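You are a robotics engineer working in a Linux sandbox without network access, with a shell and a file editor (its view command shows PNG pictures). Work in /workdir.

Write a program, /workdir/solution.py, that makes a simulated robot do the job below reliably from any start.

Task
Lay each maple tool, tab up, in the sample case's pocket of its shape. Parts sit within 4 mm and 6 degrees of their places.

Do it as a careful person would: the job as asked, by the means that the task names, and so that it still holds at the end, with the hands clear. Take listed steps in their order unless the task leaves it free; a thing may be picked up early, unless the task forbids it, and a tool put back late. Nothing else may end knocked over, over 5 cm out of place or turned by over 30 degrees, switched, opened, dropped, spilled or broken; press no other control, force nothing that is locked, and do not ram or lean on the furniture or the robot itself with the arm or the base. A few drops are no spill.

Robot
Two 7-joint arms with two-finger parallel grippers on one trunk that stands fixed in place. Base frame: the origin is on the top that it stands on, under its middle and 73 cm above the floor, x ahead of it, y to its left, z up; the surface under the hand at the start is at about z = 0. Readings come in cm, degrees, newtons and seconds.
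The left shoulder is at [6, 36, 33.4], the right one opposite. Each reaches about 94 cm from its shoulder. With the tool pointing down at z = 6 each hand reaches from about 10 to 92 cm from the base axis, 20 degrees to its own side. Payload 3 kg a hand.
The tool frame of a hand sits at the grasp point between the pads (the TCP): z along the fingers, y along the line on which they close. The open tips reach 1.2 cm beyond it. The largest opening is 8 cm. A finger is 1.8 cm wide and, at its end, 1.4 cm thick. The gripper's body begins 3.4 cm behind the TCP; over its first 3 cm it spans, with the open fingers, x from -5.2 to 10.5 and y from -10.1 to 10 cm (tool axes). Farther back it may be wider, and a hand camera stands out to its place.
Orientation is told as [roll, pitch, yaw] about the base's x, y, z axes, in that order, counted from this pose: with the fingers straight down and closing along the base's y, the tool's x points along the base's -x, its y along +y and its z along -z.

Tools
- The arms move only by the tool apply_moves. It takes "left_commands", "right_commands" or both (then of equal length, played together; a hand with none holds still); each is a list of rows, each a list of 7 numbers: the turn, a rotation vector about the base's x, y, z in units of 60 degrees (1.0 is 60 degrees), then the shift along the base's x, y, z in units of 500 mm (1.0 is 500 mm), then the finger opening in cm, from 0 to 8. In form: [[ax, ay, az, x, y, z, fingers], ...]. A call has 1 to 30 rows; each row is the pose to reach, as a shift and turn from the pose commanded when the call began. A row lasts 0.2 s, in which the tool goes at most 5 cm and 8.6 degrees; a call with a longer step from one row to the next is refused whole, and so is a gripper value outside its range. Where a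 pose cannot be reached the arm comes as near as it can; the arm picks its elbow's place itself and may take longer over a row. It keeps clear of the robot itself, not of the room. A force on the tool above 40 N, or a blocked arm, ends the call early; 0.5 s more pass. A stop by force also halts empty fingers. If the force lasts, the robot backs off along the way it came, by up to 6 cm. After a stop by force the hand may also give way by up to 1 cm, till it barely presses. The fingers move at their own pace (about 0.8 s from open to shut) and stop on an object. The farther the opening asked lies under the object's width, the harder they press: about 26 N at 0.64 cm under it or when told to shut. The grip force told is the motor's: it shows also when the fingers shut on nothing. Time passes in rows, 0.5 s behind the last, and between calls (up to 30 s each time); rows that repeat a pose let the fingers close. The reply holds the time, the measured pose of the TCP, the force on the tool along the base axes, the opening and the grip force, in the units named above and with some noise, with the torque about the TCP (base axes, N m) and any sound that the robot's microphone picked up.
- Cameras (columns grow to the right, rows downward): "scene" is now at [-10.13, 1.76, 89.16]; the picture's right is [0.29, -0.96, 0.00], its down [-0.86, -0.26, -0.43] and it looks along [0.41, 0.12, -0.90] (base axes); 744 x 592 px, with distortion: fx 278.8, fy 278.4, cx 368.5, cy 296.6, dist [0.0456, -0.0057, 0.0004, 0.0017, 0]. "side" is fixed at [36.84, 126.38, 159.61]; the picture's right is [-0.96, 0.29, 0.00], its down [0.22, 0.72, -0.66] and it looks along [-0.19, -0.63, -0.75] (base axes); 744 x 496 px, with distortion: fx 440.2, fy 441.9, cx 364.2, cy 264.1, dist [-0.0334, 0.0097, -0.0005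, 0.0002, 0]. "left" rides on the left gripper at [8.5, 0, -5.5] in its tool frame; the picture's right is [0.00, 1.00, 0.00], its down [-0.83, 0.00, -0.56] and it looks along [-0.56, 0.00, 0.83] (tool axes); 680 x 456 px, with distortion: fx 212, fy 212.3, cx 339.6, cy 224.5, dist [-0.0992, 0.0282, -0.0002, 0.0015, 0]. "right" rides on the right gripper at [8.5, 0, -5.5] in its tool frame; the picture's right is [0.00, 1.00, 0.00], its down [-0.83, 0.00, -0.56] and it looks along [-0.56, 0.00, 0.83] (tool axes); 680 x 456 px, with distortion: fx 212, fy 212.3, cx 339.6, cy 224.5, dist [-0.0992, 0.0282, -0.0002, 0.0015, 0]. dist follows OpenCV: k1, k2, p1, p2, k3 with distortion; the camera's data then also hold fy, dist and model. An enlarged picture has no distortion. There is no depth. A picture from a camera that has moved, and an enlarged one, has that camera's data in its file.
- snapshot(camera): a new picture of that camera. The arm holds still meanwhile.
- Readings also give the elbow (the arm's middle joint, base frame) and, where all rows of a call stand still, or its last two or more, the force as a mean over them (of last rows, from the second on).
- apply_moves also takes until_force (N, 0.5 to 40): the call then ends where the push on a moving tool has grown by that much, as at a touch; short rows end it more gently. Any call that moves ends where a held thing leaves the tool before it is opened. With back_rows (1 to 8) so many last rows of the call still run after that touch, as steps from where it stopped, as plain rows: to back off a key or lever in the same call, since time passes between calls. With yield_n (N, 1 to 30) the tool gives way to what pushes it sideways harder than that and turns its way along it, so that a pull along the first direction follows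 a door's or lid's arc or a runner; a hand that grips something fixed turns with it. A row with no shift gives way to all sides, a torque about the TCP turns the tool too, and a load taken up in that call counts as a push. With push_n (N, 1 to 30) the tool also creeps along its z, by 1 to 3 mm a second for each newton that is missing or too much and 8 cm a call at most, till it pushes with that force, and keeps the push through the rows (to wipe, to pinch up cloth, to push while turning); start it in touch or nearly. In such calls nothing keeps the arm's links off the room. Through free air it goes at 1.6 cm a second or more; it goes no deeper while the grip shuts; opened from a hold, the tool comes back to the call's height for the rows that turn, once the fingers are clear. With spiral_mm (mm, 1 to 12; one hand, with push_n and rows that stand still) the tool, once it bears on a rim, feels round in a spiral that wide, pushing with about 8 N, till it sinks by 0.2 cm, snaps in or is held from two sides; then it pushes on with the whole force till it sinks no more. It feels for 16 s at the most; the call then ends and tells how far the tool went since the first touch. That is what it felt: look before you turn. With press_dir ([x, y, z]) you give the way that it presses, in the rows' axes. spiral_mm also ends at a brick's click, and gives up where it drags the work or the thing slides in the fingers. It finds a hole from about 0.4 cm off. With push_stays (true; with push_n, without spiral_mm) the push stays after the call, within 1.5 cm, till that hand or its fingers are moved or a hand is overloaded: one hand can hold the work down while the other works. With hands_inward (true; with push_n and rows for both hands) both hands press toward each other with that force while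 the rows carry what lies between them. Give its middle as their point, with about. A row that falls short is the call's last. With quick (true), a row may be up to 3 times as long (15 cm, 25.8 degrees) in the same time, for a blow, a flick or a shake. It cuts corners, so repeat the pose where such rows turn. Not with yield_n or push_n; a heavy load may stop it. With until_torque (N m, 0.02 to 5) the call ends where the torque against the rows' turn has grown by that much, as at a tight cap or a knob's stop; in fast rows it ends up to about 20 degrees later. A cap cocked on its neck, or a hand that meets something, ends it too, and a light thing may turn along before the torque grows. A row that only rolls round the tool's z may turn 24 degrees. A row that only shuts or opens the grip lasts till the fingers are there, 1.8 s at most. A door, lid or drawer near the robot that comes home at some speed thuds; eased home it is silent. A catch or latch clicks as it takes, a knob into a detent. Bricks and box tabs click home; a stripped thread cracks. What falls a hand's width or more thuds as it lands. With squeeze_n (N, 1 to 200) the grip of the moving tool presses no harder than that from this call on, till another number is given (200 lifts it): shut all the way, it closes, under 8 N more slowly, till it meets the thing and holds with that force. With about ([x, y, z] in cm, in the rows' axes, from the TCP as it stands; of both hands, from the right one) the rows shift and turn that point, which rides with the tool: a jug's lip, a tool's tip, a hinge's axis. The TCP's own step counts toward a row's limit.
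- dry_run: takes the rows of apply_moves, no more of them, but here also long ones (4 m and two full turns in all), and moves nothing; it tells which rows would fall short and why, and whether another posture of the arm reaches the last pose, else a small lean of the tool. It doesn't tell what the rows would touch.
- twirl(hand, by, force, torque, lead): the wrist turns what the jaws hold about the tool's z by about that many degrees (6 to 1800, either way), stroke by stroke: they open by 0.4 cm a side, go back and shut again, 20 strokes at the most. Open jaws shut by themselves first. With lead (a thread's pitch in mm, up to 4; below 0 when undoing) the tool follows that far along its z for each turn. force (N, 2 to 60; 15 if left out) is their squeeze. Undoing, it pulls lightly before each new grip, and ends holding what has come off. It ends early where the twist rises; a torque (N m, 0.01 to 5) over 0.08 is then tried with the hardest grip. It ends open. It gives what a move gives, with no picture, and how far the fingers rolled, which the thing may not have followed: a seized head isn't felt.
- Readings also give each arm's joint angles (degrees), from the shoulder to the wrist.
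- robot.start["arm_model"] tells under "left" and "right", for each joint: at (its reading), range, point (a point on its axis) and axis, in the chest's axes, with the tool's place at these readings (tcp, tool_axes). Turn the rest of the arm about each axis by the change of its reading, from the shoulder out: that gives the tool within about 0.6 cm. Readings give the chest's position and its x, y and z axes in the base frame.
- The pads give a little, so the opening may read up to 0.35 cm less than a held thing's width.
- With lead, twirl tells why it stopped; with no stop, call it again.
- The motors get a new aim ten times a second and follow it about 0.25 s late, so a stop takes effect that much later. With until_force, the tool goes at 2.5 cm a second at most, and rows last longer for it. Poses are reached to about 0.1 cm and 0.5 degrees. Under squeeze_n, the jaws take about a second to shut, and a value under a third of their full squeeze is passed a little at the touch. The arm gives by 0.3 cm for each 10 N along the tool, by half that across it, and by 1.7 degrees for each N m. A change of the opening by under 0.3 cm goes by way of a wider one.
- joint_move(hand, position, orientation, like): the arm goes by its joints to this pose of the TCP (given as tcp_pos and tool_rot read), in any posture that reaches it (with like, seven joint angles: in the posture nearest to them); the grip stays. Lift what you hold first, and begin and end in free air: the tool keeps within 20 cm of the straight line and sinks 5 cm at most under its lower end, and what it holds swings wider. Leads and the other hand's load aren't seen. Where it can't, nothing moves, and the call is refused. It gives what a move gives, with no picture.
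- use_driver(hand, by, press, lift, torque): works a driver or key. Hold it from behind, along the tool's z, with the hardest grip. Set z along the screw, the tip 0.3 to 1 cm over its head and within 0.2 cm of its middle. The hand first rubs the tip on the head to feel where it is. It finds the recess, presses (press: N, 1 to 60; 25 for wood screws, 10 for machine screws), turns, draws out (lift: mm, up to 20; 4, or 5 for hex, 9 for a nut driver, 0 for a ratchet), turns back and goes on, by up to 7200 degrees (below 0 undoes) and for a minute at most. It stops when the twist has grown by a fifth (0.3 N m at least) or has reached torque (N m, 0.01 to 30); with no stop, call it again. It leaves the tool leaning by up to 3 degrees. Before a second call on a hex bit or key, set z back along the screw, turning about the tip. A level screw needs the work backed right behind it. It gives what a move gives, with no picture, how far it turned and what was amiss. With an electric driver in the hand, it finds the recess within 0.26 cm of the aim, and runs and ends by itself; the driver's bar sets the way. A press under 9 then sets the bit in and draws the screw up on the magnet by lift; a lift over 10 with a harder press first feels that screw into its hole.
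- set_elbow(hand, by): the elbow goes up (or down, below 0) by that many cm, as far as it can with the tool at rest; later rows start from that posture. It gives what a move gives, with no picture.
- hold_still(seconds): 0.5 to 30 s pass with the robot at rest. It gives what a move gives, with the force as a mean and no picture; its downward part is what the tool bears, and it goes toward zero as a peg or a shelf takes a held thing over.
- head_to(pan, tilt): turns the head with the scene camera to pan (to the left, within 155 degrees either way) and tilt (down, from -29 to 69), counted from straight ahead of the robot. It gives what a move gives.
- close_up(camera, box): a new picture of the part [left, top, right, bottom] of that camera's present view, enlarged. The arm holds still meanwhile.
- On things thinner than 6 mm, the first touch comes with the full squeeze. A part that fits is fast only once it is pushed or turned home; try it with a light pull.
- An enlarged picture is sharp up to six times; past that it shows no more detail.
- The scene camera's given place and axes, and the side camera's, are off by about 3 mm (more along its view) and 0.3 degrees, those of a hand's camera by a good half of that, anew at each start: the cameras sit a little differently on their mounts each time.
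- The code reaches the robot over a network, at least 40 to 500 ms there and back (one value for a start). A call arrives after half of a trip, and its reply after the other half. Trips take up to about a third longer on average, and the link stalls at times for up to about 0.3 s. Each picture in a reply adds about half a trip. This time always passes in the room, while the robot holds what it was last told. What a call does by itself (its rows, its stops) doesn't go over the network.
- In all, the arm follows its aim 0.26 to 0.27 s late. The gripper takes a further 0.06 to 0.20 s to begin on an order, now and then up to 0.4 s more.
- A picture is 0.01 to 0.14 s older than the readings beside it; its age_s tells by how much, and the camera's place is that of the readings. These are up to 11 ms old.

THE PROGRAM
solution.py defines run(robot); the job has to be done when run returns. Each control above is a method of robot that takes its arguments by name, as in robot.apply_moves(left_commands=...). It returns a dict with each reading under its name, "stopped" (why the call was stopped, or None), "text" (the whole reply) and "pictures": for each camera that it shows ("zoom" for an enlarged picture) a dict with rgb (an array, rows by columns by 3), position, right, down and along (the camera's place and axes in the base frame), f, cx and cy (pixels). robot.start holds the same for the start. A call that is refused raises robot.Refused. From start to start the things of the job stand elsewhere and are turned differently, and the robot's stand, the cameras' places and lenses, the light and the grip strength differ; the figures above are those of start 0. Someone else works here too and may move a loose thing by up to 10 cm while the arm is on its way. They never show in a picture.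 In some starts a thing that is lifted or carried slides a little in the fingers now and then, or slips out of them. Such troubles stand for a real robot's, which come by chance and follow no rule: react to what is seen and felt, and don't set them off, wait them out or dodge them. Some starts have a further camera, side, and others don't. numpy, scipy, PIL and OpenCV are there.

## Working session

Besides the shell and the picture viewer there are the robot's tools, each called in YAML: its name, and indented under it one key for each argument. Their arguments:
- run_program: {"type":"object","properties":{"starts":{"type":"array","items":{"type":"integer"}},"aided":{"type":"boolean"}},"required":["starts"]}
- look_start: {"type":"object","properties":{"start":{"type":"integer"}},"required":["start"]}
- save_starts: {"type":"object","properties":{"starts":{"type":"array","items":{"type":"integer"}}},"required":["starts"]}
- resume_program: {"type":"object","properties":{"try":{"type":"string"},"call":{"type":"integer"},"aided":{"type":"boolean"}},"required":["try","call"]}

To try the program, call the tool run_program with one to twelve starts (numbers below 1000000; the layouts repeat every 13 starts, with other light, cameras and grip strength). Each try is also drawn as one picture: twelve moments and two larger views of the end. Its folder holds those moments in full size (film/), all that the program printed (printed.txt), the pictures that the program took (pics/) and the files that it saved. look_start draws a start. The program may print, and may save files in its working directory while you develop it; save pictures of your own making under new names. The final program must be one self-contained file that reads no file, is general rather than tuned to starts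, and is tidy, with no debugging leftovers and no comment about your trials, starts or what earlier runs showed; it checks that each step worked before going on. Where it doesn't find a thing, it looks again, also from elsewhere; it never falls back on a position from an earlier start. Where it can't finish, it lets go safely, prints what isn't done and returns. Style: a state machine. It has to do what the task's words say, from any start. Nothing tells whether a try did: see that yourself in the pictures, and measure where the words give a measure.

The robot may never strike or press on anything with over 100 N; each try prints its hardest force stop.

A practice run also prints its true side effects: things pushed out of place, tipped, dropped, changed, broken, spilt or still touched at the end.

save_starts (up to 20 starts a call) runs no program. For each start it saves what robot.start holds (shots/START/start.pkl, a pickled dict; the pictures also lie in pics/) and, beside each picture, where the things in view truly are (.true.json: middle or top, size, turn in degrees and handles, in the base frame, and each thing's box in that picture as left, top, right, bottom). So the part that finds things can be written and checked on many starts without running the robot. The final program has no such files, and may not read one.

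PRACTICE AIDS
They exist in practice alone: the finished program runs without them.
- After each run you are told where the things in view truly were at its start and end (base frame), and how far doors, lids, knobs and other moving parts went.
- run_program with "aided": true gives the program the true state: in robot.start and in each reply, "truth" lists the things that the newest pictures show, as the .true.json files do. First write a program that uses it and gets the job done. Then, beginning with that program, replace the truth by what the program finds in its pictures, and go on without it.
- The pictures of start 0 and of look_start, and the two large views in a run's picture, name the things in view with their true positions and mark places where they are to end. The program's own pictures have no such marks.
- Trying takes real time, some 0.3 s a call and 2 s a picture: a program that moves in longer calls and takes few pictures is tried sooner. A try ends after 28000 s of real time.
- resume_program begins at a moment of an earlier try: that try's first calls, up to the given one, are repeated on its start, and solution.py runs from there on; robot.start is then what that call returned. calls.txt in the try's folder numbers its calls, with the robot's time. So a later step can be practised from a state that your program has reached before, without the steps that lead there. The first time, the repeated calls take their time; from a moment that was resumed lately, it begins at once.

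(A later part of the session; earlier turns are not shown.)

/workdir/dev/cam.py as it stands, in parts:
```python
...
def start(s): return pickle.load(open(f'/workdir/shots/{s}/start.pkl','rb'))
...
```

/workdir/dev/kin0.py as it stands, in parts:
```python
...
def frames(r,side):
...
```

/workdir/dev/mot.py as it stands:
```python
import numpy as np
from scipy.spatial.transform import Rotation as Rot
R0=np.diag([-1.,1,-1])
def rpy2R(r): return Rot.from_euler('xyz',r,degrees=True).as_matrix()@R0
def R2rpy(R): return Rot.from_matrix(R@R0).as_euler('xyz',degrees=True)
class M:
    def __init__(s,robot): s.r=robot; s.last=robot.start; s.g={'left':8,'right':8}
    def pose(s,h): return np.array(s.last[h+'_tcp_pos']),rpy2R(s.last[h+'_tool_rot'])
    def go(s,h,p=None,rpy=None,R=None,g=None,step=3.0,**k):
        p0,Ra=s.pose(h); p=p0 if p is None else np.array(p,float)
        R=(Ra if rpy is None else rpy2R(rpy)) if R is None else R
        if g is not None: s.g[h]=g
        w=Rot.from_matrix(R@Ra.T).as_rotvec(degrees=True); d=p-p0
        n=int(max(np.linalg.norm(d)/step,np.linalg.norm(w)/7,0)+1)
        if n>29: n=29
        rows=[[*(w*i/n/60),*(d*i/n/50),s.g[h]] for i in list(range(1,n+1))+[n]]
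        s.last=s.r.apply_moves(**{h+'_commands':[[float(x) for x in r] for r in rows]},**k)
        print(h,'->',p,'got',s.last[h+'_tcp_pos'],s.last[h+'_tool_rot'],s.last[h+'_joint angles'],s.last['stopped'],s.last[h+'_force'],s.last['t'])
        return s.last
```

View /workdir/v/a.png

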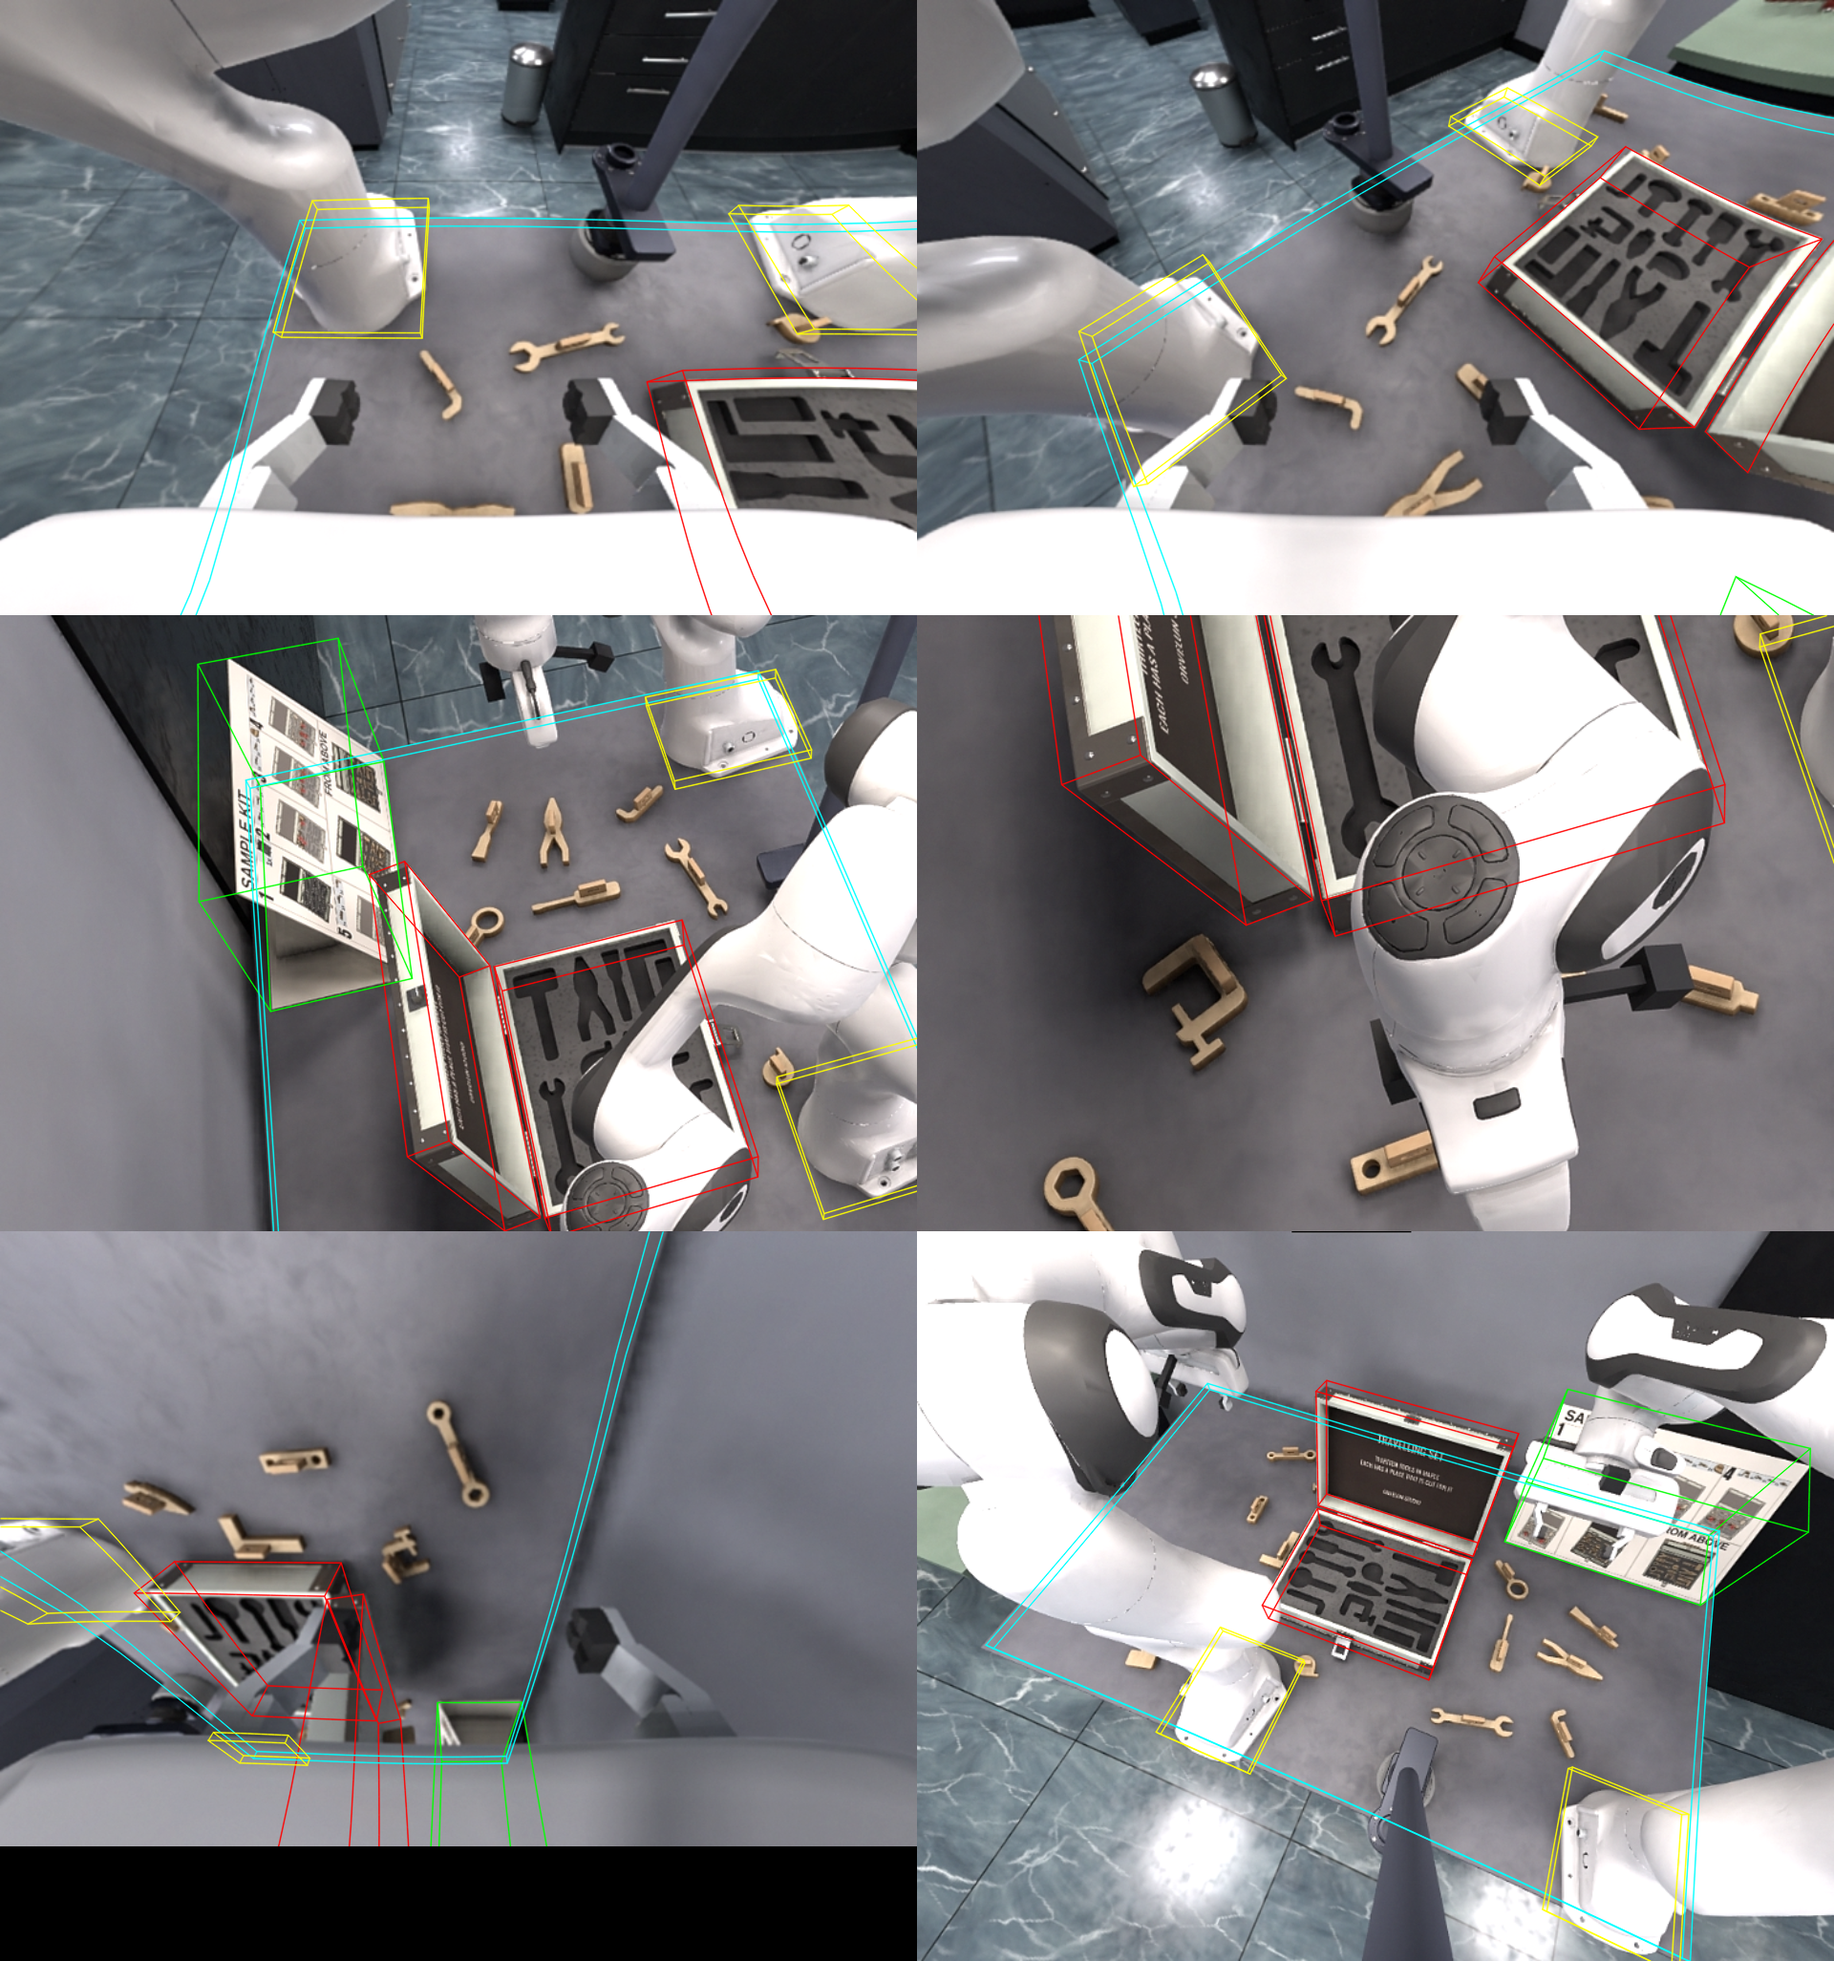

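```bash
cd /workdir; cat >> dev/kin0.py <<'E'
from scipy.spatial.transform import Rotation as Rot
LO=np.array([-164,-99,-164,6,-164,-33,-209.]);HI=np.array([164,99,164,174,164,179,119.])
SG=np.array([1,1,1,-1,1,-1,1.])
def fk(r,side):
    F=frames(r,side);T=F[-1].copy()
    if side=='left': T[:3,1]*=-1
    return T,F
def jac(r,side):
    T,F=fk(r,side);ax=F[1:8,:3,2]*SG[:,None]*(-1 if side=='left' else 1)
    return T,np.vstack([np.cross(ax,T[:3,3]-F[1:8,:3,3]).T/100,ax.T])
def ik(r,side,p,R,n=100):
    r=np.array(r,float)
    for i in range(n):
        T,J=jac(r,side);e=np.r_[(p-T[:3,3])/100,Rot.from_matrix(R@T[:3,:3].T).as_rotvec()]
        if np.linalg.norm(e)<1e-5:break
        d=np.degrees(J.T@np.linalg.solve(J@J.T+1e-5*np.eye(6),e));r=np.clip(r+d*min(1,8/np.abs(d).max()),LO,HI)
    return r,np.linalg.norm(e)
E
cat > solution.py <<'E'
import sys,pickle,time; sys.path.insert(0,'/workdir/dev')
from mot import *
from kin0 import *
np.set_printoptions(precision=1,suppress=True,linewidth=150)
def run(robot):
    m=M(robot)
    def jm(h,q):
        T,_=fk(q,h); t=m.last['t']; t0=time.time()
        try:
            m.last=robot.joint_move(hand=h,position=[float(x) for x in T[:3,3]],orientation=[float(x) for x in R2rpy(T[:3,:3])],like=[float(x) for x in q])
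            print('JM',np.array(q),'err',np.array(m.last[h+'_joint angles'])-q,'perr',np.round(m.last[h+'_tcp_pos']-T[:3,3],2).tolist(),'dt',round(m.last['t']-t,1),'real',round(time.time()-t0,1),m.last['stopped'],[k for k in m.last if k not in robot.start])
        except robot.Refused as e: print('REFUSED',np.array(q),T[:3,3],e)
    def cart(h,p,rpy):
        q=np.array(m.last[h+'_joint angles']);p0,Ra=m.pose(h);w=Rot.from_matrix(rpy2R(rpy)@Ra.T).as_rotvec()
        for t in np.linspace(0,1,30): q,e=ik(q,h,p0+t*(p-p0),Rot.from_rotvec(w*t).as_matrix()@Ra)
        t0=time.time();m.go(h,p,rpy);print('    pred',q,round(e,4),'real',round(time.time()-t0,1))
    jm('right',[-10,-20,0,130,0,70,-10]); print(m.last['text'])
    jm('right',[-12,-20,0,130,0,70,-10])
    jm('right',[-40,-20,30,130,10,70,-10])
    jm('right',[-80,-40,70,130,40,70,-10])
    m.last=robot.hold_still(seconds=2);print(m.last['right_joint angles'])
    p,R=m.pose('right');r=m.last['right_tool_rot']
    cart('right',p+[0,0,0.1],r)
    cart('right',p+[0,0,-8],r)
    cart('right',p+[0,0,0],r)
    cart('right',np.array([35,-40,15]),[0,0,0])
    jm('right',[0,0,0,150,0,30,-150])
    jm('right',[0,0,0,150,0,30,100])
    jm('right',[0,0,0,150,0,30,0])
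    cart('right',np.array([30,-10,15]),[0,0,0])
    cart('right',np.array([30,0,15]),[0,0,90])
    cart('right',np.array([25,-20,15]),[0,0,0])
    cart('right',np.array([25,-50,15]),[0,20,0])
    cart('right',np.array([21,-36,12]),[0,40,0])
    cart('right',np.array([21,-36,6]),[0,40,0])
    cart('right',np.array([30,-36,12]),[0,0,0])
    for p in ([25,-36,4],[20,-36,4],[12,-20,4],[10,-50,4]):
        d=(np.array(p)-m.pose('right')[0])/50
        print(p,robot.dry_run(right_commands=[[0,0,0,*map(float,d),8]])['text'])
E
```

```text
(no output)
```

run_program:
  starts: [4]

```text
start 4: the program ran to its end; ended at 46 s after 23 calls; force stops 0; side effects: none; picture: runs/006_start4/film.png
truly, at the start (base frame, cm): maple open spanner middle [22.8, -35.2, 1.8], turned -91.0 degrees; maple mallet middle [12.2, 5.9, 1.8], turned 81.0 degrees; maple stubby driver middle [11.8, -21.8, 1.8], turned 123.0 degrees; maple tape measure middle [20.9, 27.6, 1.8], turned 15.0 degrees; maple pliers middle [30.0, -29.2, 1.8], turned -95.0 degrees; maple ring spanner middle [49.2, 31.6, 1.8], turned -59.0 degrees; maple plumb bob middle [30.4, 39.2, 1.8], turned 46.0 degrees; maple dusting brush middle [44.3, -31.9, 1.8], turned -9.0 degrees; maple magnifier middle [47.3, -42.1, 1.8], turned 33.0 degrees; maple clamp middle [26.2, 49.3, 1.8], turned -84.0 degrees; maple try square middle [39.9, 31.0, 1.8], turned -84.0 degrees; maple angle key middle [33.6, -50.9, 1.8], turned 121.0 degrees; maple pocket level middle [54.0, 46.3, 1.8], turned -119.0 degrees; sample case lid middle [51.9, 0.0, 18.5], turned to 102.0 degrees (shut 0.0, open 102.0); sample case middle [32.5, 0.0, 3.2], turned -90.0 degrees; sample case latch middle [17.9, 0.0, 3.7],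 turned to 125.0 degrees (shut 0.0, open 125.0)
truly, at the end (base frame, cm): maple open spanner middle [22.8, -35.2, 1.8], turned -91.0 degrees; maple mallet middle [12.2, 5.9, 1.8], turned 81.0 degrees; maple stubby driver middle [11.8, -21.8, 1.8], turned 123.0 degrees; maple tape measure middle [20.9, 27.6, 1.8], turned 15.0 degrees; maple pliers middle [30.0, -29.2, 1.8], turned -95.0 degrees; maple ring spanner middle [49.2, 31.6, 1.8], turned -59.0 degrees; maple plumb bob middle [30.4, 39.2, 1.8], turned 46.0 degrees; maple dusting brush middle [44.3, -31.9, 1.8], turned -9.0 degrees; maple magnifier middle [47.3, -42.1, 1.8], turned 33.0 degrees; maple clamp middle [26.2, 49.3, 1.8], turned -84.0 degrees; maple try square middle [39.9, 31.0, 1.8], turned -84.0 degrees; maple angle key middle [33.6, -50.9, 1.8], turned 121.0 degrees; maple pocket level middle [54.0, 46.3, 1.8], turned -119.0 degrees; sample case latch middle [18.0, 0.0, 3.7], turned to 125.0 degrees (shut 0.0, open 125.0); sample case middle [32.5, 0.0, 3.2], turned -90.0 degrees; sample case lid middle [51.9, 0.0, 18.5], turned to 102.0 degrees (shut 0.0, open 102.0)
truly, parts that move: sample case lid turns from 0 (shut) to 102 (open) degrees: 102 at the start, 102 to 102 on the way, 102 at the end; sample case latch turns from 0 (shut) to 125 (open) degrees: 125 at the start, 125 to 125 on the way, 125 at the end
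al 3.6 None []
JM [  0   0   0 150   0  30   0] err [-5.3  0.1  5.3  0.   0.3 -0.1 -0.3] perr [-0.0, 0.02, -0.04] dt 3.2 real 2.9 None []
right -> [ 30. -10.  15.] got [29.94, -9.97, 15.06] [-0.3, -0.1, -0.2] [23.1, -13.2, 27.3, 164.1, 12.1, 28.3, 39.3] None [-0.7, 0.1, 0.5] 33.2
    pred [ 19.2 -13.5  31.6 164.1  14.9  28.2  36.9] 0.0 real 2.2
right -> [30.  0. 15.] got [30.07, -0.1, 14.97] [-0.1, 0.3, 90.0] [31.0, 0.1, 25.2, 150.2, -0.5, 29.8, -33.4] None [-0.1, -0.3, 0.0] 36.7
    pred [ 31.    0.1  25.3 150.3  -0.1  29.7 -33.6] 0.0 real 2.4
right -> [ 25. -20.  15.] got [25.42, -19.03, 15.09] [0.0, 0.2, 3.9] [-15.8, -98.6, 85.7, 173.6, 86.6, 99.2, -13.3] None [0.0, -0.3, 0.0] 40.6
    pred [ -7.8 -67.1  73.9 174.   72.6  68.   -4.5] 0.0551 real 1.9
right -> [ 25. -50.  15.] got [25.43, -19.26, 15.21] [0.0, 0.3, 3.9] [-16.1, -98.5, 85.2, 173.8, 86.1, 99.2, -13.7] None [0.4, 0.9, -0.5] 41.8
    pred [-93.8 -97.   87.8 166.3  69.5 100.3 -83. ] 0.0 real 1.1
right -> [ 21. -36.  12.] got [23.49, -26.07, 13.79] [0.5, 16.6, 2.1] [-33.7, -93.6, 84.2, 173.5, 76.6, 108.9, -30.8] None [0.3, 1.2, 0.9] 43.1
    pred [-65.5 -83.7  94.3 166.4  60.7 107.4 -54.9] 0.0 real 0.8
right -> [ 21. -36.   6.] got [23.5, -26.08, 13.8] [0.4, 16.6, 2.1] [-33.6, -93.6, 84.3, 173.4, 76.6, 108.8, -30.7] None [-0.5, 0.3, -0.1] 44.0
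    pred [-67.3 -87.6 107.9 164.2  74.5 107.2 -55.2] 0.0 real 0.7
right -> [ 30. -36.  12.] got [23.49, -26.08, 13.8] [0.4, 16.6, 2.1] [-33.6, -93.6, 84.3, 173.4, 76.6, 108.8, -30.7] None [0.5, -0.3, -1.3] 45.3
    pred [-50.4 -90.5  92.4 174.   92.4  90.4 -48. ] 0.0696 real 0.8
[25, -36, 4] right hand would fall short: row 1 (row 1: the arm would meet the robot's body; short by 14.0 cm and 0.0 degrees; another posture of the arm reaches the last pose)
[20, -36, 4] right hand would fall short: row 1 (row 1: joint 2, 4 at its end (1 is at the shoulder); short by 13.5 cm and 0.0 degrees; no clear posture reaches the last pose from here; it does with the tool turned by [-1.0, 30.0, 0.0] degrees about the base axes)
[12, -20, 4] right hand would fall short: row 1 (row 1: joint 2, 4 at its end (1 is at the shoulder); short by 15.4 cm and 0.0 degrees; no clear posture reaches the last pose from here; it does with the tool turned by [-29.0, -1.0, 9.0] degrees about the base axes)
[10, -50, 4] right hand would fall short: row 1 (row 1: joint 2, 4 at its end (1 is at the shoulder); short by 28.6 cm and 0.0 degrees; no clear posture reaches the last pose from here)
```

```bash
cd /workdir; cat runs/006*/printed.txt
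```

```text
JM [-10 -20   0 130   0  70 -10] err [ 0.5 -0.1 -0.6  0.1  0.1 -0.2 -0.1] perr [-0.03, -0.06, -0.02] dt 2.4 real 1.9 None []
t: 2.4
left_tcp_pos: [39.18, 54.59, 28.71]
left_tool_rot: [0.0, 0.0, 0.0]
left_force: [-0.1, 0.0, -0.1]
left_ft_torque: [-0.01, -0.02, 0.0]
left_gripper_width: 8.01
left_finger_force: 0.1
left_joint angles: [-31.4, -26.4, 2.1, 152.5, 1.2, 53.9, -30.1]
left_elbow: [0.65, 32.52, 65.39]
right_tcp_pos: [49.94, -43.81, 39.81]
right_tool_rot: [0.2, -0.2, 0.1]
right_force: [0.7, 0.7, 0.0]
right_ft_torque: [0.0, 0.01, 0.0]
right_gripper_width: 7.98
right_finger_force: 0.1
right_joint angles: [-9.5, -20.1, -0.6, 130.1, 0.1, 69.8, -10.1]
right_elbow: [3.08, -35.54, 66.12]
chest position: [0.01, 0.01, 33.42]
chest axes: [[1.0, -0.0001, 0.0], [0.0001, 1.0, 0.0], [0.0, 0.0, 1.0]]
head pan, tilt: [0.3, 62.6]
JM [-12 -20   0 130   0  70 -10] err [ 1.5  0.  -1.5  0.1 -0.3 -0.2  0.4] perr [0.02, -0.05, -0.03] dt 1.0 real 0.7 None []
JM [-40 -20  30 130  10  70 -10] err [ 0.   0.1  0.1 -0.1 -0.2  0.1  0.1] perr [0.03, -0.01, 0.02] dt 1.7 real 0.9 None []
JM [-80 -40  70 130  40  70 -10] err [ 2.1  3.4 -0.8  0.3 -3.2 -2.   2.3] perr [0.03, 0.03, -0.01] dt 2.1 real 2.4 None []
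[-77.8, -36.6, 69.1, 130.3, 36.7, 67.9, -7.7]
right -> [ 54.2 -36.2  32.6] got [54.23, -36.25, 32.58] [-0.1, -1.1, -20.5] [-77.7, -36.6, 69.0, 130.2, 36.7, 68.1, -7.7] None [-0.2, 0.0, -0.7] 10.9
    pred [-77.8 -36.6  69.  130.2  36.7  68.1  -7.6] 0.0 real 0.5
right -> [ 54.2 -36.2  24.5] got [54.22, -36.21, 24.39] [0.0, -1.1, -20.5] [-84.3, -33.3, 81.4, 135.9, 40.4, 56.0, -8.9] None [-0.2, 0.0, -0.1] 12.4
    pred [-84.2 -33.4  81.2 135.9  40.5  56.2  -9. ] 0.0 real 1.8
right -> [ 54.2 -36.2  32.5] got [54.22, -36.32, 32.49] [-0.1, -1.2, -20.5] [-77.7, -36.4, 68.9, 130.4, 36.5, 67.8, -7.6] None [-0.4, -0.4, -0.4] 13.9
    pred [-77.7 -36.4  69.1 130.3  36.6  67.9  -7.6] 0.0 real 1.0
right -> [ 35. -40.  15.] got [34.95, -39.92, 15.12] [0.3, 0.3, -0.1] [-54.9, -38.1, 62.0, 171.1, 53.2, 43.2, -43.3] None [-0.3, 0.9, -0.3] 16.6
    pred [-54.9 -37.7  62.2 171.3  53.4  42.4 -43.4] 0.0 real 1.8
JM [   0    0    0  150    0   30 -150] err [-7.1  0.   7.1 -0.2  0.2  0.4 -0.3] perr [0.02, -0.03, 0.04] dt 3.3 real 3.2 None []
JM [  0   0   0 150   0  30 100] err [-5.8  0.   5.7  0.1  0.2 -0.3 -0.3] perr [-0.0, -0.02, -0.04] dt 6.7 real 3.6 None []
JM [  0   0   0 150   0  30   0] err [-5.3  0.1  5.3  0.   0.3 -0.1 -0.3] perr [-0.0, 0.02, -0.04] dt 3.2 real 2.9 None []
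right -> [ 30. -10.  15.] got [29.94, -9.97, 15.06] [-0.3, -0.1, -0.2] [23.1, -13.2, 27.3, 164.1, 12.1, 28.3, 39.3] None [-0.7, 0.1, 0.5] 33.2
    pred [ 19.2 -13.5  31.6 164.1  14.9  28.2  36.9] 0.0 real 2.2
right -> [30.  0. 15.] got [30.07, -0.1, 14.97] [-0.1, 0.3, 90.0] [31.0, 0.1, 25.2, 150.2, -0.5, 29.8, -33.4] None [-0.1, -0.3, 0.0] 36.7
    pred [ 31.    0.1  25.3 150.3  -0.1  29.7 -33.6] 0.0 real 2.4
right -> [ 25. -20.  15.] got [25.42, -19.03, 15.09] [0.0, 0.2, 3.9] [-15.8, -98.6, 85.7, 173.6, 86.6, 99.2, -13.3] None [0.0, -0.3, 0.0] 40.6
    pred [ -7.8 -67.1  73.9 174.   72.6  68.   -4.5] 0.0551 real 1.9
right -> [ 25. -50.  15.] got [25.43, -19.26, 15.21] [0.0, 0.3, 3.9] [-16.1, -98.5, 85.2, 173.8, 86.1, 99.2, -13.7] None [0.4, 0.9, -0.5] 41.8
    pred [-93.8 -97.   87.8 166.3  69.5 100.3 -83. ] 0.0 real 1.1
right -> [ 21. -36.  12.] got [23.49, -26.07, 13.79] [0.5, 16.6, 2.1] [-33.7, -93.6, 84.2, 173.5, 76.6, 108.9, -30.8] None [0.3, 1.2, 0.9] 43.1
    pred [-65.5 -83.7  94.3 166.4  60.7 107.4 -54.9] 0.0 real 0.8
right -> [ 21. -36.   6.] got [23.5, -26.08, 13.8] [0.4, 16.6, 2.1] [-33.6, -93.6, 84.3, 173.4, 76.6, 108.8, -30.7] None [-0.5, 0.3, -0.1] 44.0
    pred [-67.3 -87.6 107.9 164.2  74.5 107.2 -55.2] 0.0 real 0.7
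right -> [ 30. -36.  12.] got [23.49, -26.08, 13.8] [0.4, 16.6, 2.1] [-33.6, -93.6, 84.3, 173.4, 76.6, 108.8, -30.7] None [0.5, -0.3, -1.3] 45.3
    pred [-50.4 -90.5  92.4 174.   92.4  90.4 -48. ] 0.0696 real 0.8
[25, -36, 4] right hand would fall short: row 1 (row 1: the arm would meet the robot's body; short by 14.0 cm and 0.0 degrees; another posture of the arm reaches the last pose)
[20, -36, 4] right hand would fall short: row 1 (row 1: joint 2, 4 at its end (1 is at the shoulder); short by 13.5 cm and 0.0 degrees; no clear posture reaches the last pose from here; it does with the tool turned by [-1.0, 30.0, 0.0] degrees about the base axes)
[12, -20, 4] right hand would fall short: row 1 (row 1: joint 2, 4 at its end (1 is at the shoulder); short by 15.4 cm and 0.0 degrees; no clear posture reaches the last pose from here; it does with the tool turned by [-29.0, -1.0, 9.0] degrees about the base axes)
[10, -50, 4] right hand would fall short: row 1 (row 1: joint 2, 4 at its end (1 is at the shoulder); short by 28.6 cm and 0.0 degrees; no clear posture reaches the last pose from here)
```

```bash
mkdir -p /workdir/src; cd /workdir/src; cat > 00_head.py <<'E'
"""Lay each maple tool, tab up, in the sample case's pocket of its shape.

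Units are cm, degrees and newtons; poses are 4 x 4 matrices in the robot's base frame.
"""
import itertools
from dataclasses import dataclass, field

import cv2
import numpy as np
from scipy.ndimage import map_coordinates
from scipy.spatial import ConvexHull
from scipy.spatial.transform import Rotation

HANDS = ("left", "right")
UP = np.array([0.0, 0.0, 1.0])


# ---------------------------------------------------------------- geometry

def shift(x=0.0, y=0.0, z=0.0):
    pose = np.eye(4)
    pose[:3, 3] = x, y, z
    return pose


def turn(x=0.0, y=0.0, z=0.0):
    """The pose turned by this rotation vector."""
    pose = np.eye(4)
    pose[:3, :3] = Rotation.from_rotvec([x, y, z], degrees=True).as_matrix()
    return pose


def inverse(pose):
    return np.linalg.inv(pose)


def place(pose, points):
    return np.asarray(points, float) @ pose[:3, :3].T + pose[:3, 3]


def unit(vectors):
    return vectors / np.maximum(np.linalg.norm(vectors, axis=-1, keepdims=True), 1e-9)


def difference(start, end):
    """Shift and rotation vector, along the base's axes, that lead from one pose to another."""
    spin = Rotation.from_matrix(end[:3, :3] @ start[:3, :3].T).as_rotvec(degrees=True)
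    return end[:3, 3] - start[:3, 3], spin


def apart(a, b):
    """Distance and angle between two poses."""
    return tuple(float(np.linalg.norm(part)) for part in difference(a, b))


def nudged(pose, step, spin=(0, 0, 0)):
    """The pose shifted, and turned about its own origin, along the base's axes."""
    result = turn(*spin) @ pose
    result[:3, 3] = pose[:3, 3] + step
    return result


def between(start, end, count):
    """Evenly spaced poses after `start`, up to `end`."""
    step, spin = difference(start, end)
    return [nudged(start, step * t, spin * t) for t in np.arange(1, count + 1) / count]


def heading(pose):
    return float(np.degrees(np.arctan2(pose[1, 0], pose[0, 0])))


def slant(pose):
    """Angle between the pose's z axis and the vertical."""
    return float(np.degrees(np.arccos(np.clip(pose[2, 2], -1, 1))))


FINGERS_DOWN = turn(y=180)


class Box:
    """An obstacle: the space between two corners given in the frame `pose`."""

    def __init__(self, pose, low, high):
        low, high = np.array(low, float), np.array(high, float)
        self.pose = pose @ shift(*(low + high) / 2)
        self.half = (high - low) / 2
        self.extent = np.abs(self.pose[:3, :3]) @ self.half

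    def local(self, points):
        return (points - self.pose[:3, 3]) @ self.pose[:3, :3]

    def distance(self, points):
        beyond = np.abs(self.local(points)) - self.half
        return np.linalg.norm(np.maximum(beyond, 0), axis=-1) + np.minimum(beyond.max(-1), 0)

    def hides(self, eye, points):
        """Which of the points the box hides from the eye."""
        origin = self.local(eye)
        rays = self.local(points) - origin + 1e-9
        a, b = (-self.half - origin) / rays, (self.half - origin) / rays
        enter, leave = np.minimum(a, b).max(-1), np.maximum(a, b).min(-1)
        return (enter < leave) & (enter < 1) & (leave > 0)
E
cat > 20_arm.py <<'E'


# ---------------------------------------------------------------- the arms

JOINT_LOW = np.array([-164.0, -99, -164, 6, -164, -33, -209])
JOINT_HIGH = np.array([164.0, 99, 164, 174, 164, 179, 119])
JOINT_SIGN = np.array([1.0, 1, 1, -1, 1, -1, 1])
JOINT_ZERO = np.array([0.0, 0, 0, 0, 0, 180, 45])
LINKS = [turn(x=twist) @ shift(length, 0, rise) for length, rise, twist in
         [(0, 33.3, 0), (0, 0, -90), (0, 31.6, 90), (8.25, 0, 90), (-8.25, 38.4, -90), (0, 0, 90), (8.8, 0, 90)]]
FLANGE_TO_TCP = shift(z=20.7) @ turn(z=135)
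CAMERA_MOUNT = shift(8.5, 0, -5.5) @ turn(y=-34.2) @ turn(z=90)

# Spheres that cover the robot: x, y, z and radius in the frame of each link, of the hand and of the base.
LINK_SPHERES = [
    [(0, 0, 3, 7.3), (0, 0, 10, 6.3), (-7, 0, 5, 8), (-4, 5, 1, 4.6), (-4, -5, 1, 4.6), (-11, 3, 2, 4.8),
     (-11, -3, 2, 4.8)],
    [(0, -7.5, 0, 6), (0, -3, 0, 6), (0, -3, -6, 6), (0, 0, -12, 6), (0, 0, -17, 6)],
    [(0, 0, 3, 6), (0, 0, 7.5, 6), (0, -6, 3, 6), (0, -12, 0, 6), (0, -17, 0, 6)],
    [(0, 0, -10, 6), (2, 1, -5, 5.5), (8, 6, 0, 5.5), (8, 2, 0, 5.5)],
    [(-8, 9.5, 0, 6), (-6, 5, 1, 5.8), (0, 0, 2, 5.5), (0, 0, 6, 5.5)],
    [(0, 0, -23, 6), (0, 4, -18, 5), (0, 7.5, -14, 3.6), (0, 8.5, -10, 3.5), (0, 9, -6, 3.7), (0, 7.5, 0, 5.5),
     (0, 5, 0, 5.5)],
    [(0, 0, 0, 5), (5, 0, 0, 5), (8.5, -1, 0, 5), (8.5, 3.5, 0, 5.2)],
    [(0, 0, 7, 4.9)]]
HAND_SPHERES = (
    [(0, y, z, 2.15) for y in np.linspace(-8.1, 8.1, 9) for z in (-5.4, -8.8)]
    + [(0, y, -7.1, 2.1) for y in (-8.1, 8.1)]
    + [(0, y, -7.0, r) for y, r in ((-5, 2.7), (-2, 3.2), (2, 3.2), (5, 2.7))]
    + [(0, y, -12.3, 2.5) for y in (-8, -5, 5, 8)]
    + [(-3.9, y, z, 1.6) for y in (-0.7, 0.7) for z in (-5.4, -7.0)])
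CAMERA_SPHERES = [(4, 0, -8.5, 1.2), (6.2, 0, -7.6, 1.2), (9.1, 0, -6.4, 2.3)]
FINGER_SPHERES = [(-0.3, 0.7, 0.55, 0.72), (0.3, 0.7, 0.55, 0.72), (0, 0.9, -0.3, 0.9), (0, 1.4, -1.4, 1.0),
                  (0, 1.7, -2.6, 1.15)]
MAST_SPHERES = np.array(
    [(0, 0, 3, 5.2), (4.5, 0, 8.5, 3.6), (-6, 0, 10, 4), (-15, 0, 90, 9)]
    + [(-1 - 0.2 * rise, 0, 10 + rise, 3.0) for rise in range(0, 74, 4)])


def hand_spheres(opening, camera=True):
    """Spheres that cover the hand, in its tool frame; the fingers' come last."""
    fingers = [(x, side * (opening / 2 + y), z, r) for x, y, z, r in FINGER_SPHERES for side in (-1, 1)]
    return np.array(HAND_SPHERES + (CAMERA_SPHERES if camera else []) + fingers)


class Arm:
    """Kinematics of one arm; joint angles come as rows of seven. The left arm mirrors the right one."""

    def __init__(self, hand):
        self.hand = hand
        self.mirror = -1.0 if hand == "left" else 1.0
        self.base = np.diag([1, self.mirror, 1, 1]) @ shift(6, -36, 0.1)
        self.sphere_link = np.array([link for link, group in enumerate(LINK_SPHERES) for _ in group])
        self.link_spheres = np.array([sphere for group in LINK_SPHERES for sphere in group], float)

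    def frames(self, joints):
        """Frames of the base, the seven links and the tool, for each row of joint angles."""
        angles = np.radians(np.atleast_2d(joints) * JOINT_SIGN + JOINT_ZERO)
        spins = np.tile(np.eye(4), angles.shape + (1, 1))
        spins[..., 0, 0] = spins[..., 1, 1] = np.cos(angles)
        spins[..., 1, 0] = np.sin(angles)
        spins[..., 0, 1] = -np.sin(angles)
        frames = np.empty((len(angles), 9, 4, 4))
        frames[:, 0] = self.base
        for i, link in enumerate(LINKS):
            frames[:, i + 1] = frames[:, i] @ link @ spins[:, i]
        frames[:, 8] = frames[:, 7] @ FLANGE_TO_TCP
        frames[:, 8, :3, 1] *= self.mirror
        return frames

    def tcp(self, joints):
        return self.frames(joints)[0, 8]

    def spheres(self, joints, carried):
        """Centres and radii of the links' spheres, followed by the spheres carried in the tool frame."""
        frames = self.frames(joints)
        own = frames[:, self.sphere_link]
        links = (own[..., :3, :3] @ self.link_spheres[:, :3, None])[..., 0] + own[..., :3, 3]
        tool = frames[:, 8]
        hand = carried[:, :3] @ tool[:, :3, :3].transpose(0, 2, 1) + tool[:, None, :3, 3]
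        return np.concatenate([links, hand], 1), np.r_[self.link_spheres[:, 3], carried[:, 3]]

    def solve(self, joints, goals, rounds, spare=0.0):
        """Least-motion inverse kinematics, as the robot does it. Gives the joints and which goals were met."""
        joints = np.array(joints, float)
        low, high = JOINT_LOW + spare, JOINT_HIGH - spare
        free = np.ones_like(joints)
        for _ in range(rounds):
            frames = self.frames(joints)
            tool = frames[:, 8]
            spin = Rotation.from_matrix(goals[..., :3, :3] @ tool[:, :3, :3].transpose(0, 2, 1), assume_valid=True) \
                if False else Rotation.from_matrix(goals[..., :3, :3] @ tool[:, :3, :3].transpose(0, 2, 1))
            error = np.concatenate([(goals[..., :3, 3] - tool[:, :3, 3]) / 30, spin.as_rotvec()], 1)
            met = np.linalg.norm(error, axis=1) < 1e-3
            if met.all():
                break
            axes = frames[:, 1:8, :3, 2] * (JOINT_SIGN * self.mirror)[:, None]
            levers = np.cross(axes, tool[:, None, :3, 3] - frames[:, 1:8, :3, 3]) / 30
            columns = np.concatenate([levers, axes], 2) * free[..., None]
            normal = columns.transpose(0, 2, 1) @ columns + 1e-3 * np.eye(6)
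            step = np.degrees(columns @ np.linalg.solve(normal, error[..., None]))[..., 0]
            wanted = joints + step * np.minimum(1, 20 / (np.abs(step).max(1, keepdims=True) + 1e-9))
            joints = np.clip(wanted, low, high)
            free = (wanted == joints).astype(float)
        return joints, met

    def postures(self, goal):
        """Different sets of joint angles that put the tool at the goal."""
        local = inverse(self.base) @ goal
        bearing = np.degrees(np.arctan2(local[1, 3], local[0, 3]))
        roll = (bearing - heading(local) + 180 + 225) % 360 - 225
        seeds = [[bearing - swing, bend, swing, 130, 0, 60, np.clip(roll + wrap, -200, 110)]
                 for swing in (0, -35, 35, -75, 75) for bend in (-20, 30)
                 for wrap in (0, -360, 360) if -270 < roll + wrap < 180]
        joints, met = self.solve(np.clip(seeds, JOINT_LOW + 5, JOINT_HIGH - 5), goal, 30, spare=4.0)
        return joints[met]

    def follow(self, joints, poses):
        """Joint angles along a tool path for each first posture, and which of these paths can be followed."""
        trail, good = [np.atleast_2d(joints)], True
        for pose in poses:
            reached, met = self.solve(trail[-1], pose, 6)
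            inside = np.minimum(reached - JOINT_LOW, JOINT_HIGH - reached).min(1) > 1.5
            good = good & met & inside & (np.abs(reached - trail[-1]).max(1) < 15)
            trail.append(reached)
        return np.stack(trail, 1), good


def gaps(centres, radii, others):
    """Distances between the surfaces of two sets of spheres."""
    squares = (centres ** 2).sum(-1)[..., None] - 2 * centres @ others[:, :3].T + (others[:, :3] ** 2).sum(-1)
    return np.sqrt(np.maximum(squares, 0)) - radii[..., None] - others[:, 3]


class Space:
    """The free space of one arm among boxes and the rest of the robot."""

    LINK_MARGIN = 1.0
    BODY_MARGIN = 1.0
    HORIZON = 5.0

    def __init__(self, arm, boxes, body):
        self.arm, self.boxes, self.body = arm, boxes, body

    def room_clearance(self, centres, radii):
        """For each row of spheres, the least distance to the table and the boxes."""
        nearest = np.minimum(centres[..., 2] - radii, self.HORIZON)
        low, high = (centres - radii[:, None]).min(1), (centres + radii[:, None]).max(1)
        for box in self.boxes:
            middle, reach = box.pose[:3, 3], box.extent + self.HORIZON
            rows = ((low < middle + reach) & (high > middle - reach)).all(1)
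            if rows.any():
                near = rows[:, None] & (centres[..., 2] - radii < middle[2] + reach[2])
                nearest[near] = np.minimum(nearest[near], box.distance(centres[near]) - radii[near.nonzero()[1]])
        return nearest.min(1)

    def hand_clearance(self, poses, carried):
        """Clearance of the hand alone at these poses."""
        poses = np.asarray(poses)
        centres = carried[:, :3] @ poses[:, :3, :3].transpose(0, 2, 1) + poses[:, None, :3, 3]
        body = gaps(centres, carried[:, 3], self.body).min((1, 2)) - self.BODY_MARGIN
        return np.minimum(self.room_clearance(centres, carried[:, 3]), body)

    def clearance(self, joints, carried):
        """Clearance of the whole arm for each row of joint angles."""
        centres, radii = self.arm.spheres(joints, carried)
        link = np.r_[self.arm.sphere_link, np.full(len(carried), 8)]
        moving, outer, inner = link >= 2, link >= 6, (link == 1) | (link == 2)
        room = self.room_clearance(centres[:, moving], (radii + self.LINK_MARGIN * (link < 7))[moving])
        body = gaps(centres[:, link >= 4], radii[link >= 4], self.body).min((1, 2))
        a, b = centres[:, outer], centres[:, inner]
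        squares = (a ** 2).sum(-1)[:, :, None] - 2 * a @ b.transpose(0, 2, 1) + (b ** 2).sum(-1)[:, None]
        own = (np.sqrt(np.maximum(squares, 0)) - radii[outer][:, None] - radii[inner]).min((1, 2))
        return np.minimum(room, np.minimum(body, own) - self.BODY_MARGIN)

    def route(self, start, goal, carried, rng, margin=2.5, effort=400):
        """Postures joined by free straight lines in joint space, or None."""
        ends = np.array([start, goal])
        end_margins = np.minimum(self.clearance(ends, carried) - 0.3, margin)

        def free_share(a, b):
            line = np.linspace(a, b, int(np.abs(b - a).max() / 2.5) + 2)
            away = np.abs(line[:, None] - ends).max(-1)
            needed = np.minimum((end_margins + 0.06 * np.maximum(away - 4, 0)).min(1), margin)
            blocked = self.clearance(line, carried) < needed
            return (blocked.argmax() - 1) / (len(line) - 1) if blocked.any() else 1.0

        def grow(tree, aim):
            nodes, parents = tree
            index = int(np.linalg.norm((np.array(nodes) - aim) * ROUTE_WEIGHTS, axis=1).argmin())
            share = free_share(nodes[index], aim)
            if share > 0:
                nodes.append(nodes[index] + (aim - nodes[index]) * (1 if share == 1 else 0.8 * share))
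                parents.append(index)
            return share

        def branch(tree):
            index, nodes = len(tree[0]) - 1, []
            while index is not None:
                nodes.append(tree[0][index])
                index = tree[1][index]
            return nodes

        if free_share(*ends) == 1:
            return list(ends)
        trees = [([end], [None]) for end in ends]
        for attempt in range(effort):
            this, other = trees[attempt % 2], trees[1 - attempt % 2]
            middle = ends[0] + (ends[1] - ends[0]) * rng.random() if attempt % 4 < 2 else ends[attempt % 2]
            aim = middle + rng.normal(size=7) * min(12 + attempt / 4, 45)
            if grow(this, np.clip(aim, JOINT_LOW + 4, JOINT_HIGH - 4)) > 0 and grow(other, this[0][-1]) == 1:
                return shortened(branch(trees[0])[::-1] + branch(trees[1])[1:], free_share, rng)
        return None


ROUTE_WEIGHTS = np.array([1.0, 1.2, 0.8, 1.0, 0.5, 0.6, 0.3])


def shortened(path, free_share, rng):
    """The path with its detours cut and needless corners left out."""
    for _ in range(24):
        if len(path) > 2:
            i, j = sorted(rng.choice(len(path) - 1, 2, replace=False))
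            a, b = (path[k] + (path[k + 1] - path[k]) * rng.random() for k in (i, j))
            if free_share(a, b) == 1:
                path = path[:i + 1] + [a, b] + path[j + 1:]
    kept, i = [path[0]], 0
    while i < len(path) - 1:
        i = next(j for j in range(len(path) - 1, i, -1) if j == i + 1 or free_share(path[i], path[j]) == 1)
        kept.append(path[i])
    return kept
E
python3 - <<'E'
import re
s=open('/workdir/src/20_arm.py').read()
s=s.replace('''Rotation.from_matrix(goals[..., :3, :3] @ tool[:, :3, :3].transpose(0, 2, 1), assume_valid=True) \\
                if False else ''','')
open('/workdir/src/20_arm.py','w').write(s)
E
cat > /workdir/dev/build.py <<'E'
import glob,sys
def text(): return ''.join(open(f).read() for f in sorted(glob.glob('/workdir/src/*.py')))
if __name__=='__main__':
    open('/workdir/dev/lib.py','w').write(text())
    if len(sys.argv)>1: open('/workdir/solution.py','w').write(text())
E
cd /workdir/dev; python3 build.py; python3 - <<'E'
from lib import *
import cam,time
np.set_printoptions(precision=2,suppress=True,linewidth=150)
d=cam.start(0)
for h in HANDS:
    a=Arm(h);T=a.tcp(d['arm_model'][h]['at']);print(T); print((T@CAMERA_MOUNT), d['pictures'][h]['position'],d['pictures'][h]['along'])
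    t=time.time();q=a.postures(shift(30,10,8)@turn(z=90)@FINGERS_DOWN);print(q,time.time()-t)
sp=Space(a,[Box(np.eye(4),[20,-18,0],[45,18,6.4]),Box(np.eye(4),[46,-18,0],[55,18,32])],MAST_SPHERES)
t=time.time();print(sp.clearance(np.repeat(q,5,0),hand_spheres(3))[::5],time.time()-t)
g=a.postures(shift(65,0,8)@turn(z=0)@FINGERS_DOWN);print(sp.clearance(g,hand_spheres(3)))
g=a.postures(shift(63,-30,8)@turn(z=0)@FINGERS_DOWN)
t=time.time();print(np.array(sp.route(q[0],g[0],hand_spheres(3),np.random.default_rng(0))),time.time()-t)
E
```

```text
[[-1.   -0.   -0.   40.97]
 [-0.    1.    0.   53.23]
 [ 0.    0.   -1.   26.53]
 [ 0.    0.    0.    1.  ]]
[[-0.    0.83  0.56 32.47]
 [ 1.    0.    0.   53.23]
 [ 0.    0.56 -0.83 32.03]
 [ 0.    0.    0.    1.  ]] [32.49 53.32 32.06] [ 0.56  0.   -0.83]
[[ -13.39    7.29   54.22  162.93  -25.06   14.07 -205.  ]
 [ 114.79    9.1   -59.48  162.39   31.52   15.11  115.  ]
 [ -13.4     7.29   54.22  162.93  -25.06   14.07 -205.  ]
 [ 114.79    9.1   -59.48  162.39   31.52   15.11  115.  ]
 [ -13.09    7.28   53.93  162.93  -25.03   14.03 -205.  ]
 [ 114.79    9.1   -59.48  162.39   31.52   15.11  115.  ]
 [ -13.4     7.29   54.22  162.93  -25.06   14.07 -205.  ]
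 [ 114.79    9.1   -59.48  162.39   31.52   15.11  115.  ]
 [ -13.4     7.29   54.22  162.93  -25.06   14.07 -205.  ]
 [ -62.9    -9.93  118.82  162.14   34.13   15.63  113.15]
 [ -13.4     7.29   54.22  162.93  -25.06   14.07 -205.  ]
 [ 114.79    9.1   -59.48  162.39   31.52   15.11  115.  ]
 [ 160.     -9.03 -120.67  162.41  -31.29   15.07 -200.58]
 [ 114.79    9.1   -59.48  162.39   31.52   15.11  115.  ]
 [ 160.     -9.03 -120.67  162.41  -31.29   15.07 -200.58]
 [ 119.96   11.18  -63.24  161.76   37.7    16.45  110.61]
 [ -13.4     7.29   54.22  162.93  -25.06   14.07 -205.  ]
 [ -62.76   -9.99  118.71  162.12   34.3    15.67  113.03]
 [ -21.59    9.58   60.5   162.24  -33.05   15.41 -199.33]
 [ -65.21   -9.1   120.52  162.39   31.52   15.11  115.  ]] 0.004765510559082031
[[-1.   -0.   -0.   47.56]
 [-0.    1.   -0.    9.57]
 [ 0.   -0.   -1.   29.17]
 [ 0.    0.    0.    1.  ]]
[[-0.    0.83  0.56 39.06]
 [ 1.    0.    0.    9.57]
 [-0.    0.56 -0.83 34.67]
 [ 0.    0.    0.    1.  ]] [39.1   9.69 34.78] [ 0.56  0.   -0.83]
[[ 62.45  21.29   0.   133.31   0.    25.4  -27.55]
 [ 62.45  21.29   0.   133.31   0.    25.4  -27.55]
 [ 98.1   25.92 -32.81 131.96  29.23  29.01 -48.09]
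 [ 88.76  23.63 -24.12 132.6   21.    27.2  -42.4 ]
 [ 26.79  25.92  32.81 131.96 -29.23  29.01  -7.02]
 [ 36.14  23.63  24.12 132.6  -21.    27.2  -12.71]
 [103.65  27.84 -38.04 131.47  34.47  30.56 -51.63]
 [-72.48 -29.51 138.25 131.07  38.33  31.92 -54.18]
 [ 21.24  27.84  38.04 131.47 -34.47  30.56  -3.48]] 0.004679203033447266
[0.33 0.33 0.33 0.33 0.33 0.33 0.33 0.33 0.33] 0.002892017364501953
[-7.92 -7.92 -6.74 -7.24 -7.9  -8.04 -6.95 -6.72 -6.6  -7.9 ]
[[ 62.45  21.29   0.   133.31   0.    25.4  -27.55]
 [ 67.68  13.69  -2.   113.75   8.41   8.12  -8.91]
 [  8.36  13.01  -9.04 103.57 -11.42  11.83  13.04]
 [  6.01  27.54   0.   121.98   0.    30.49   6.01]] 0.06651902198791504
```

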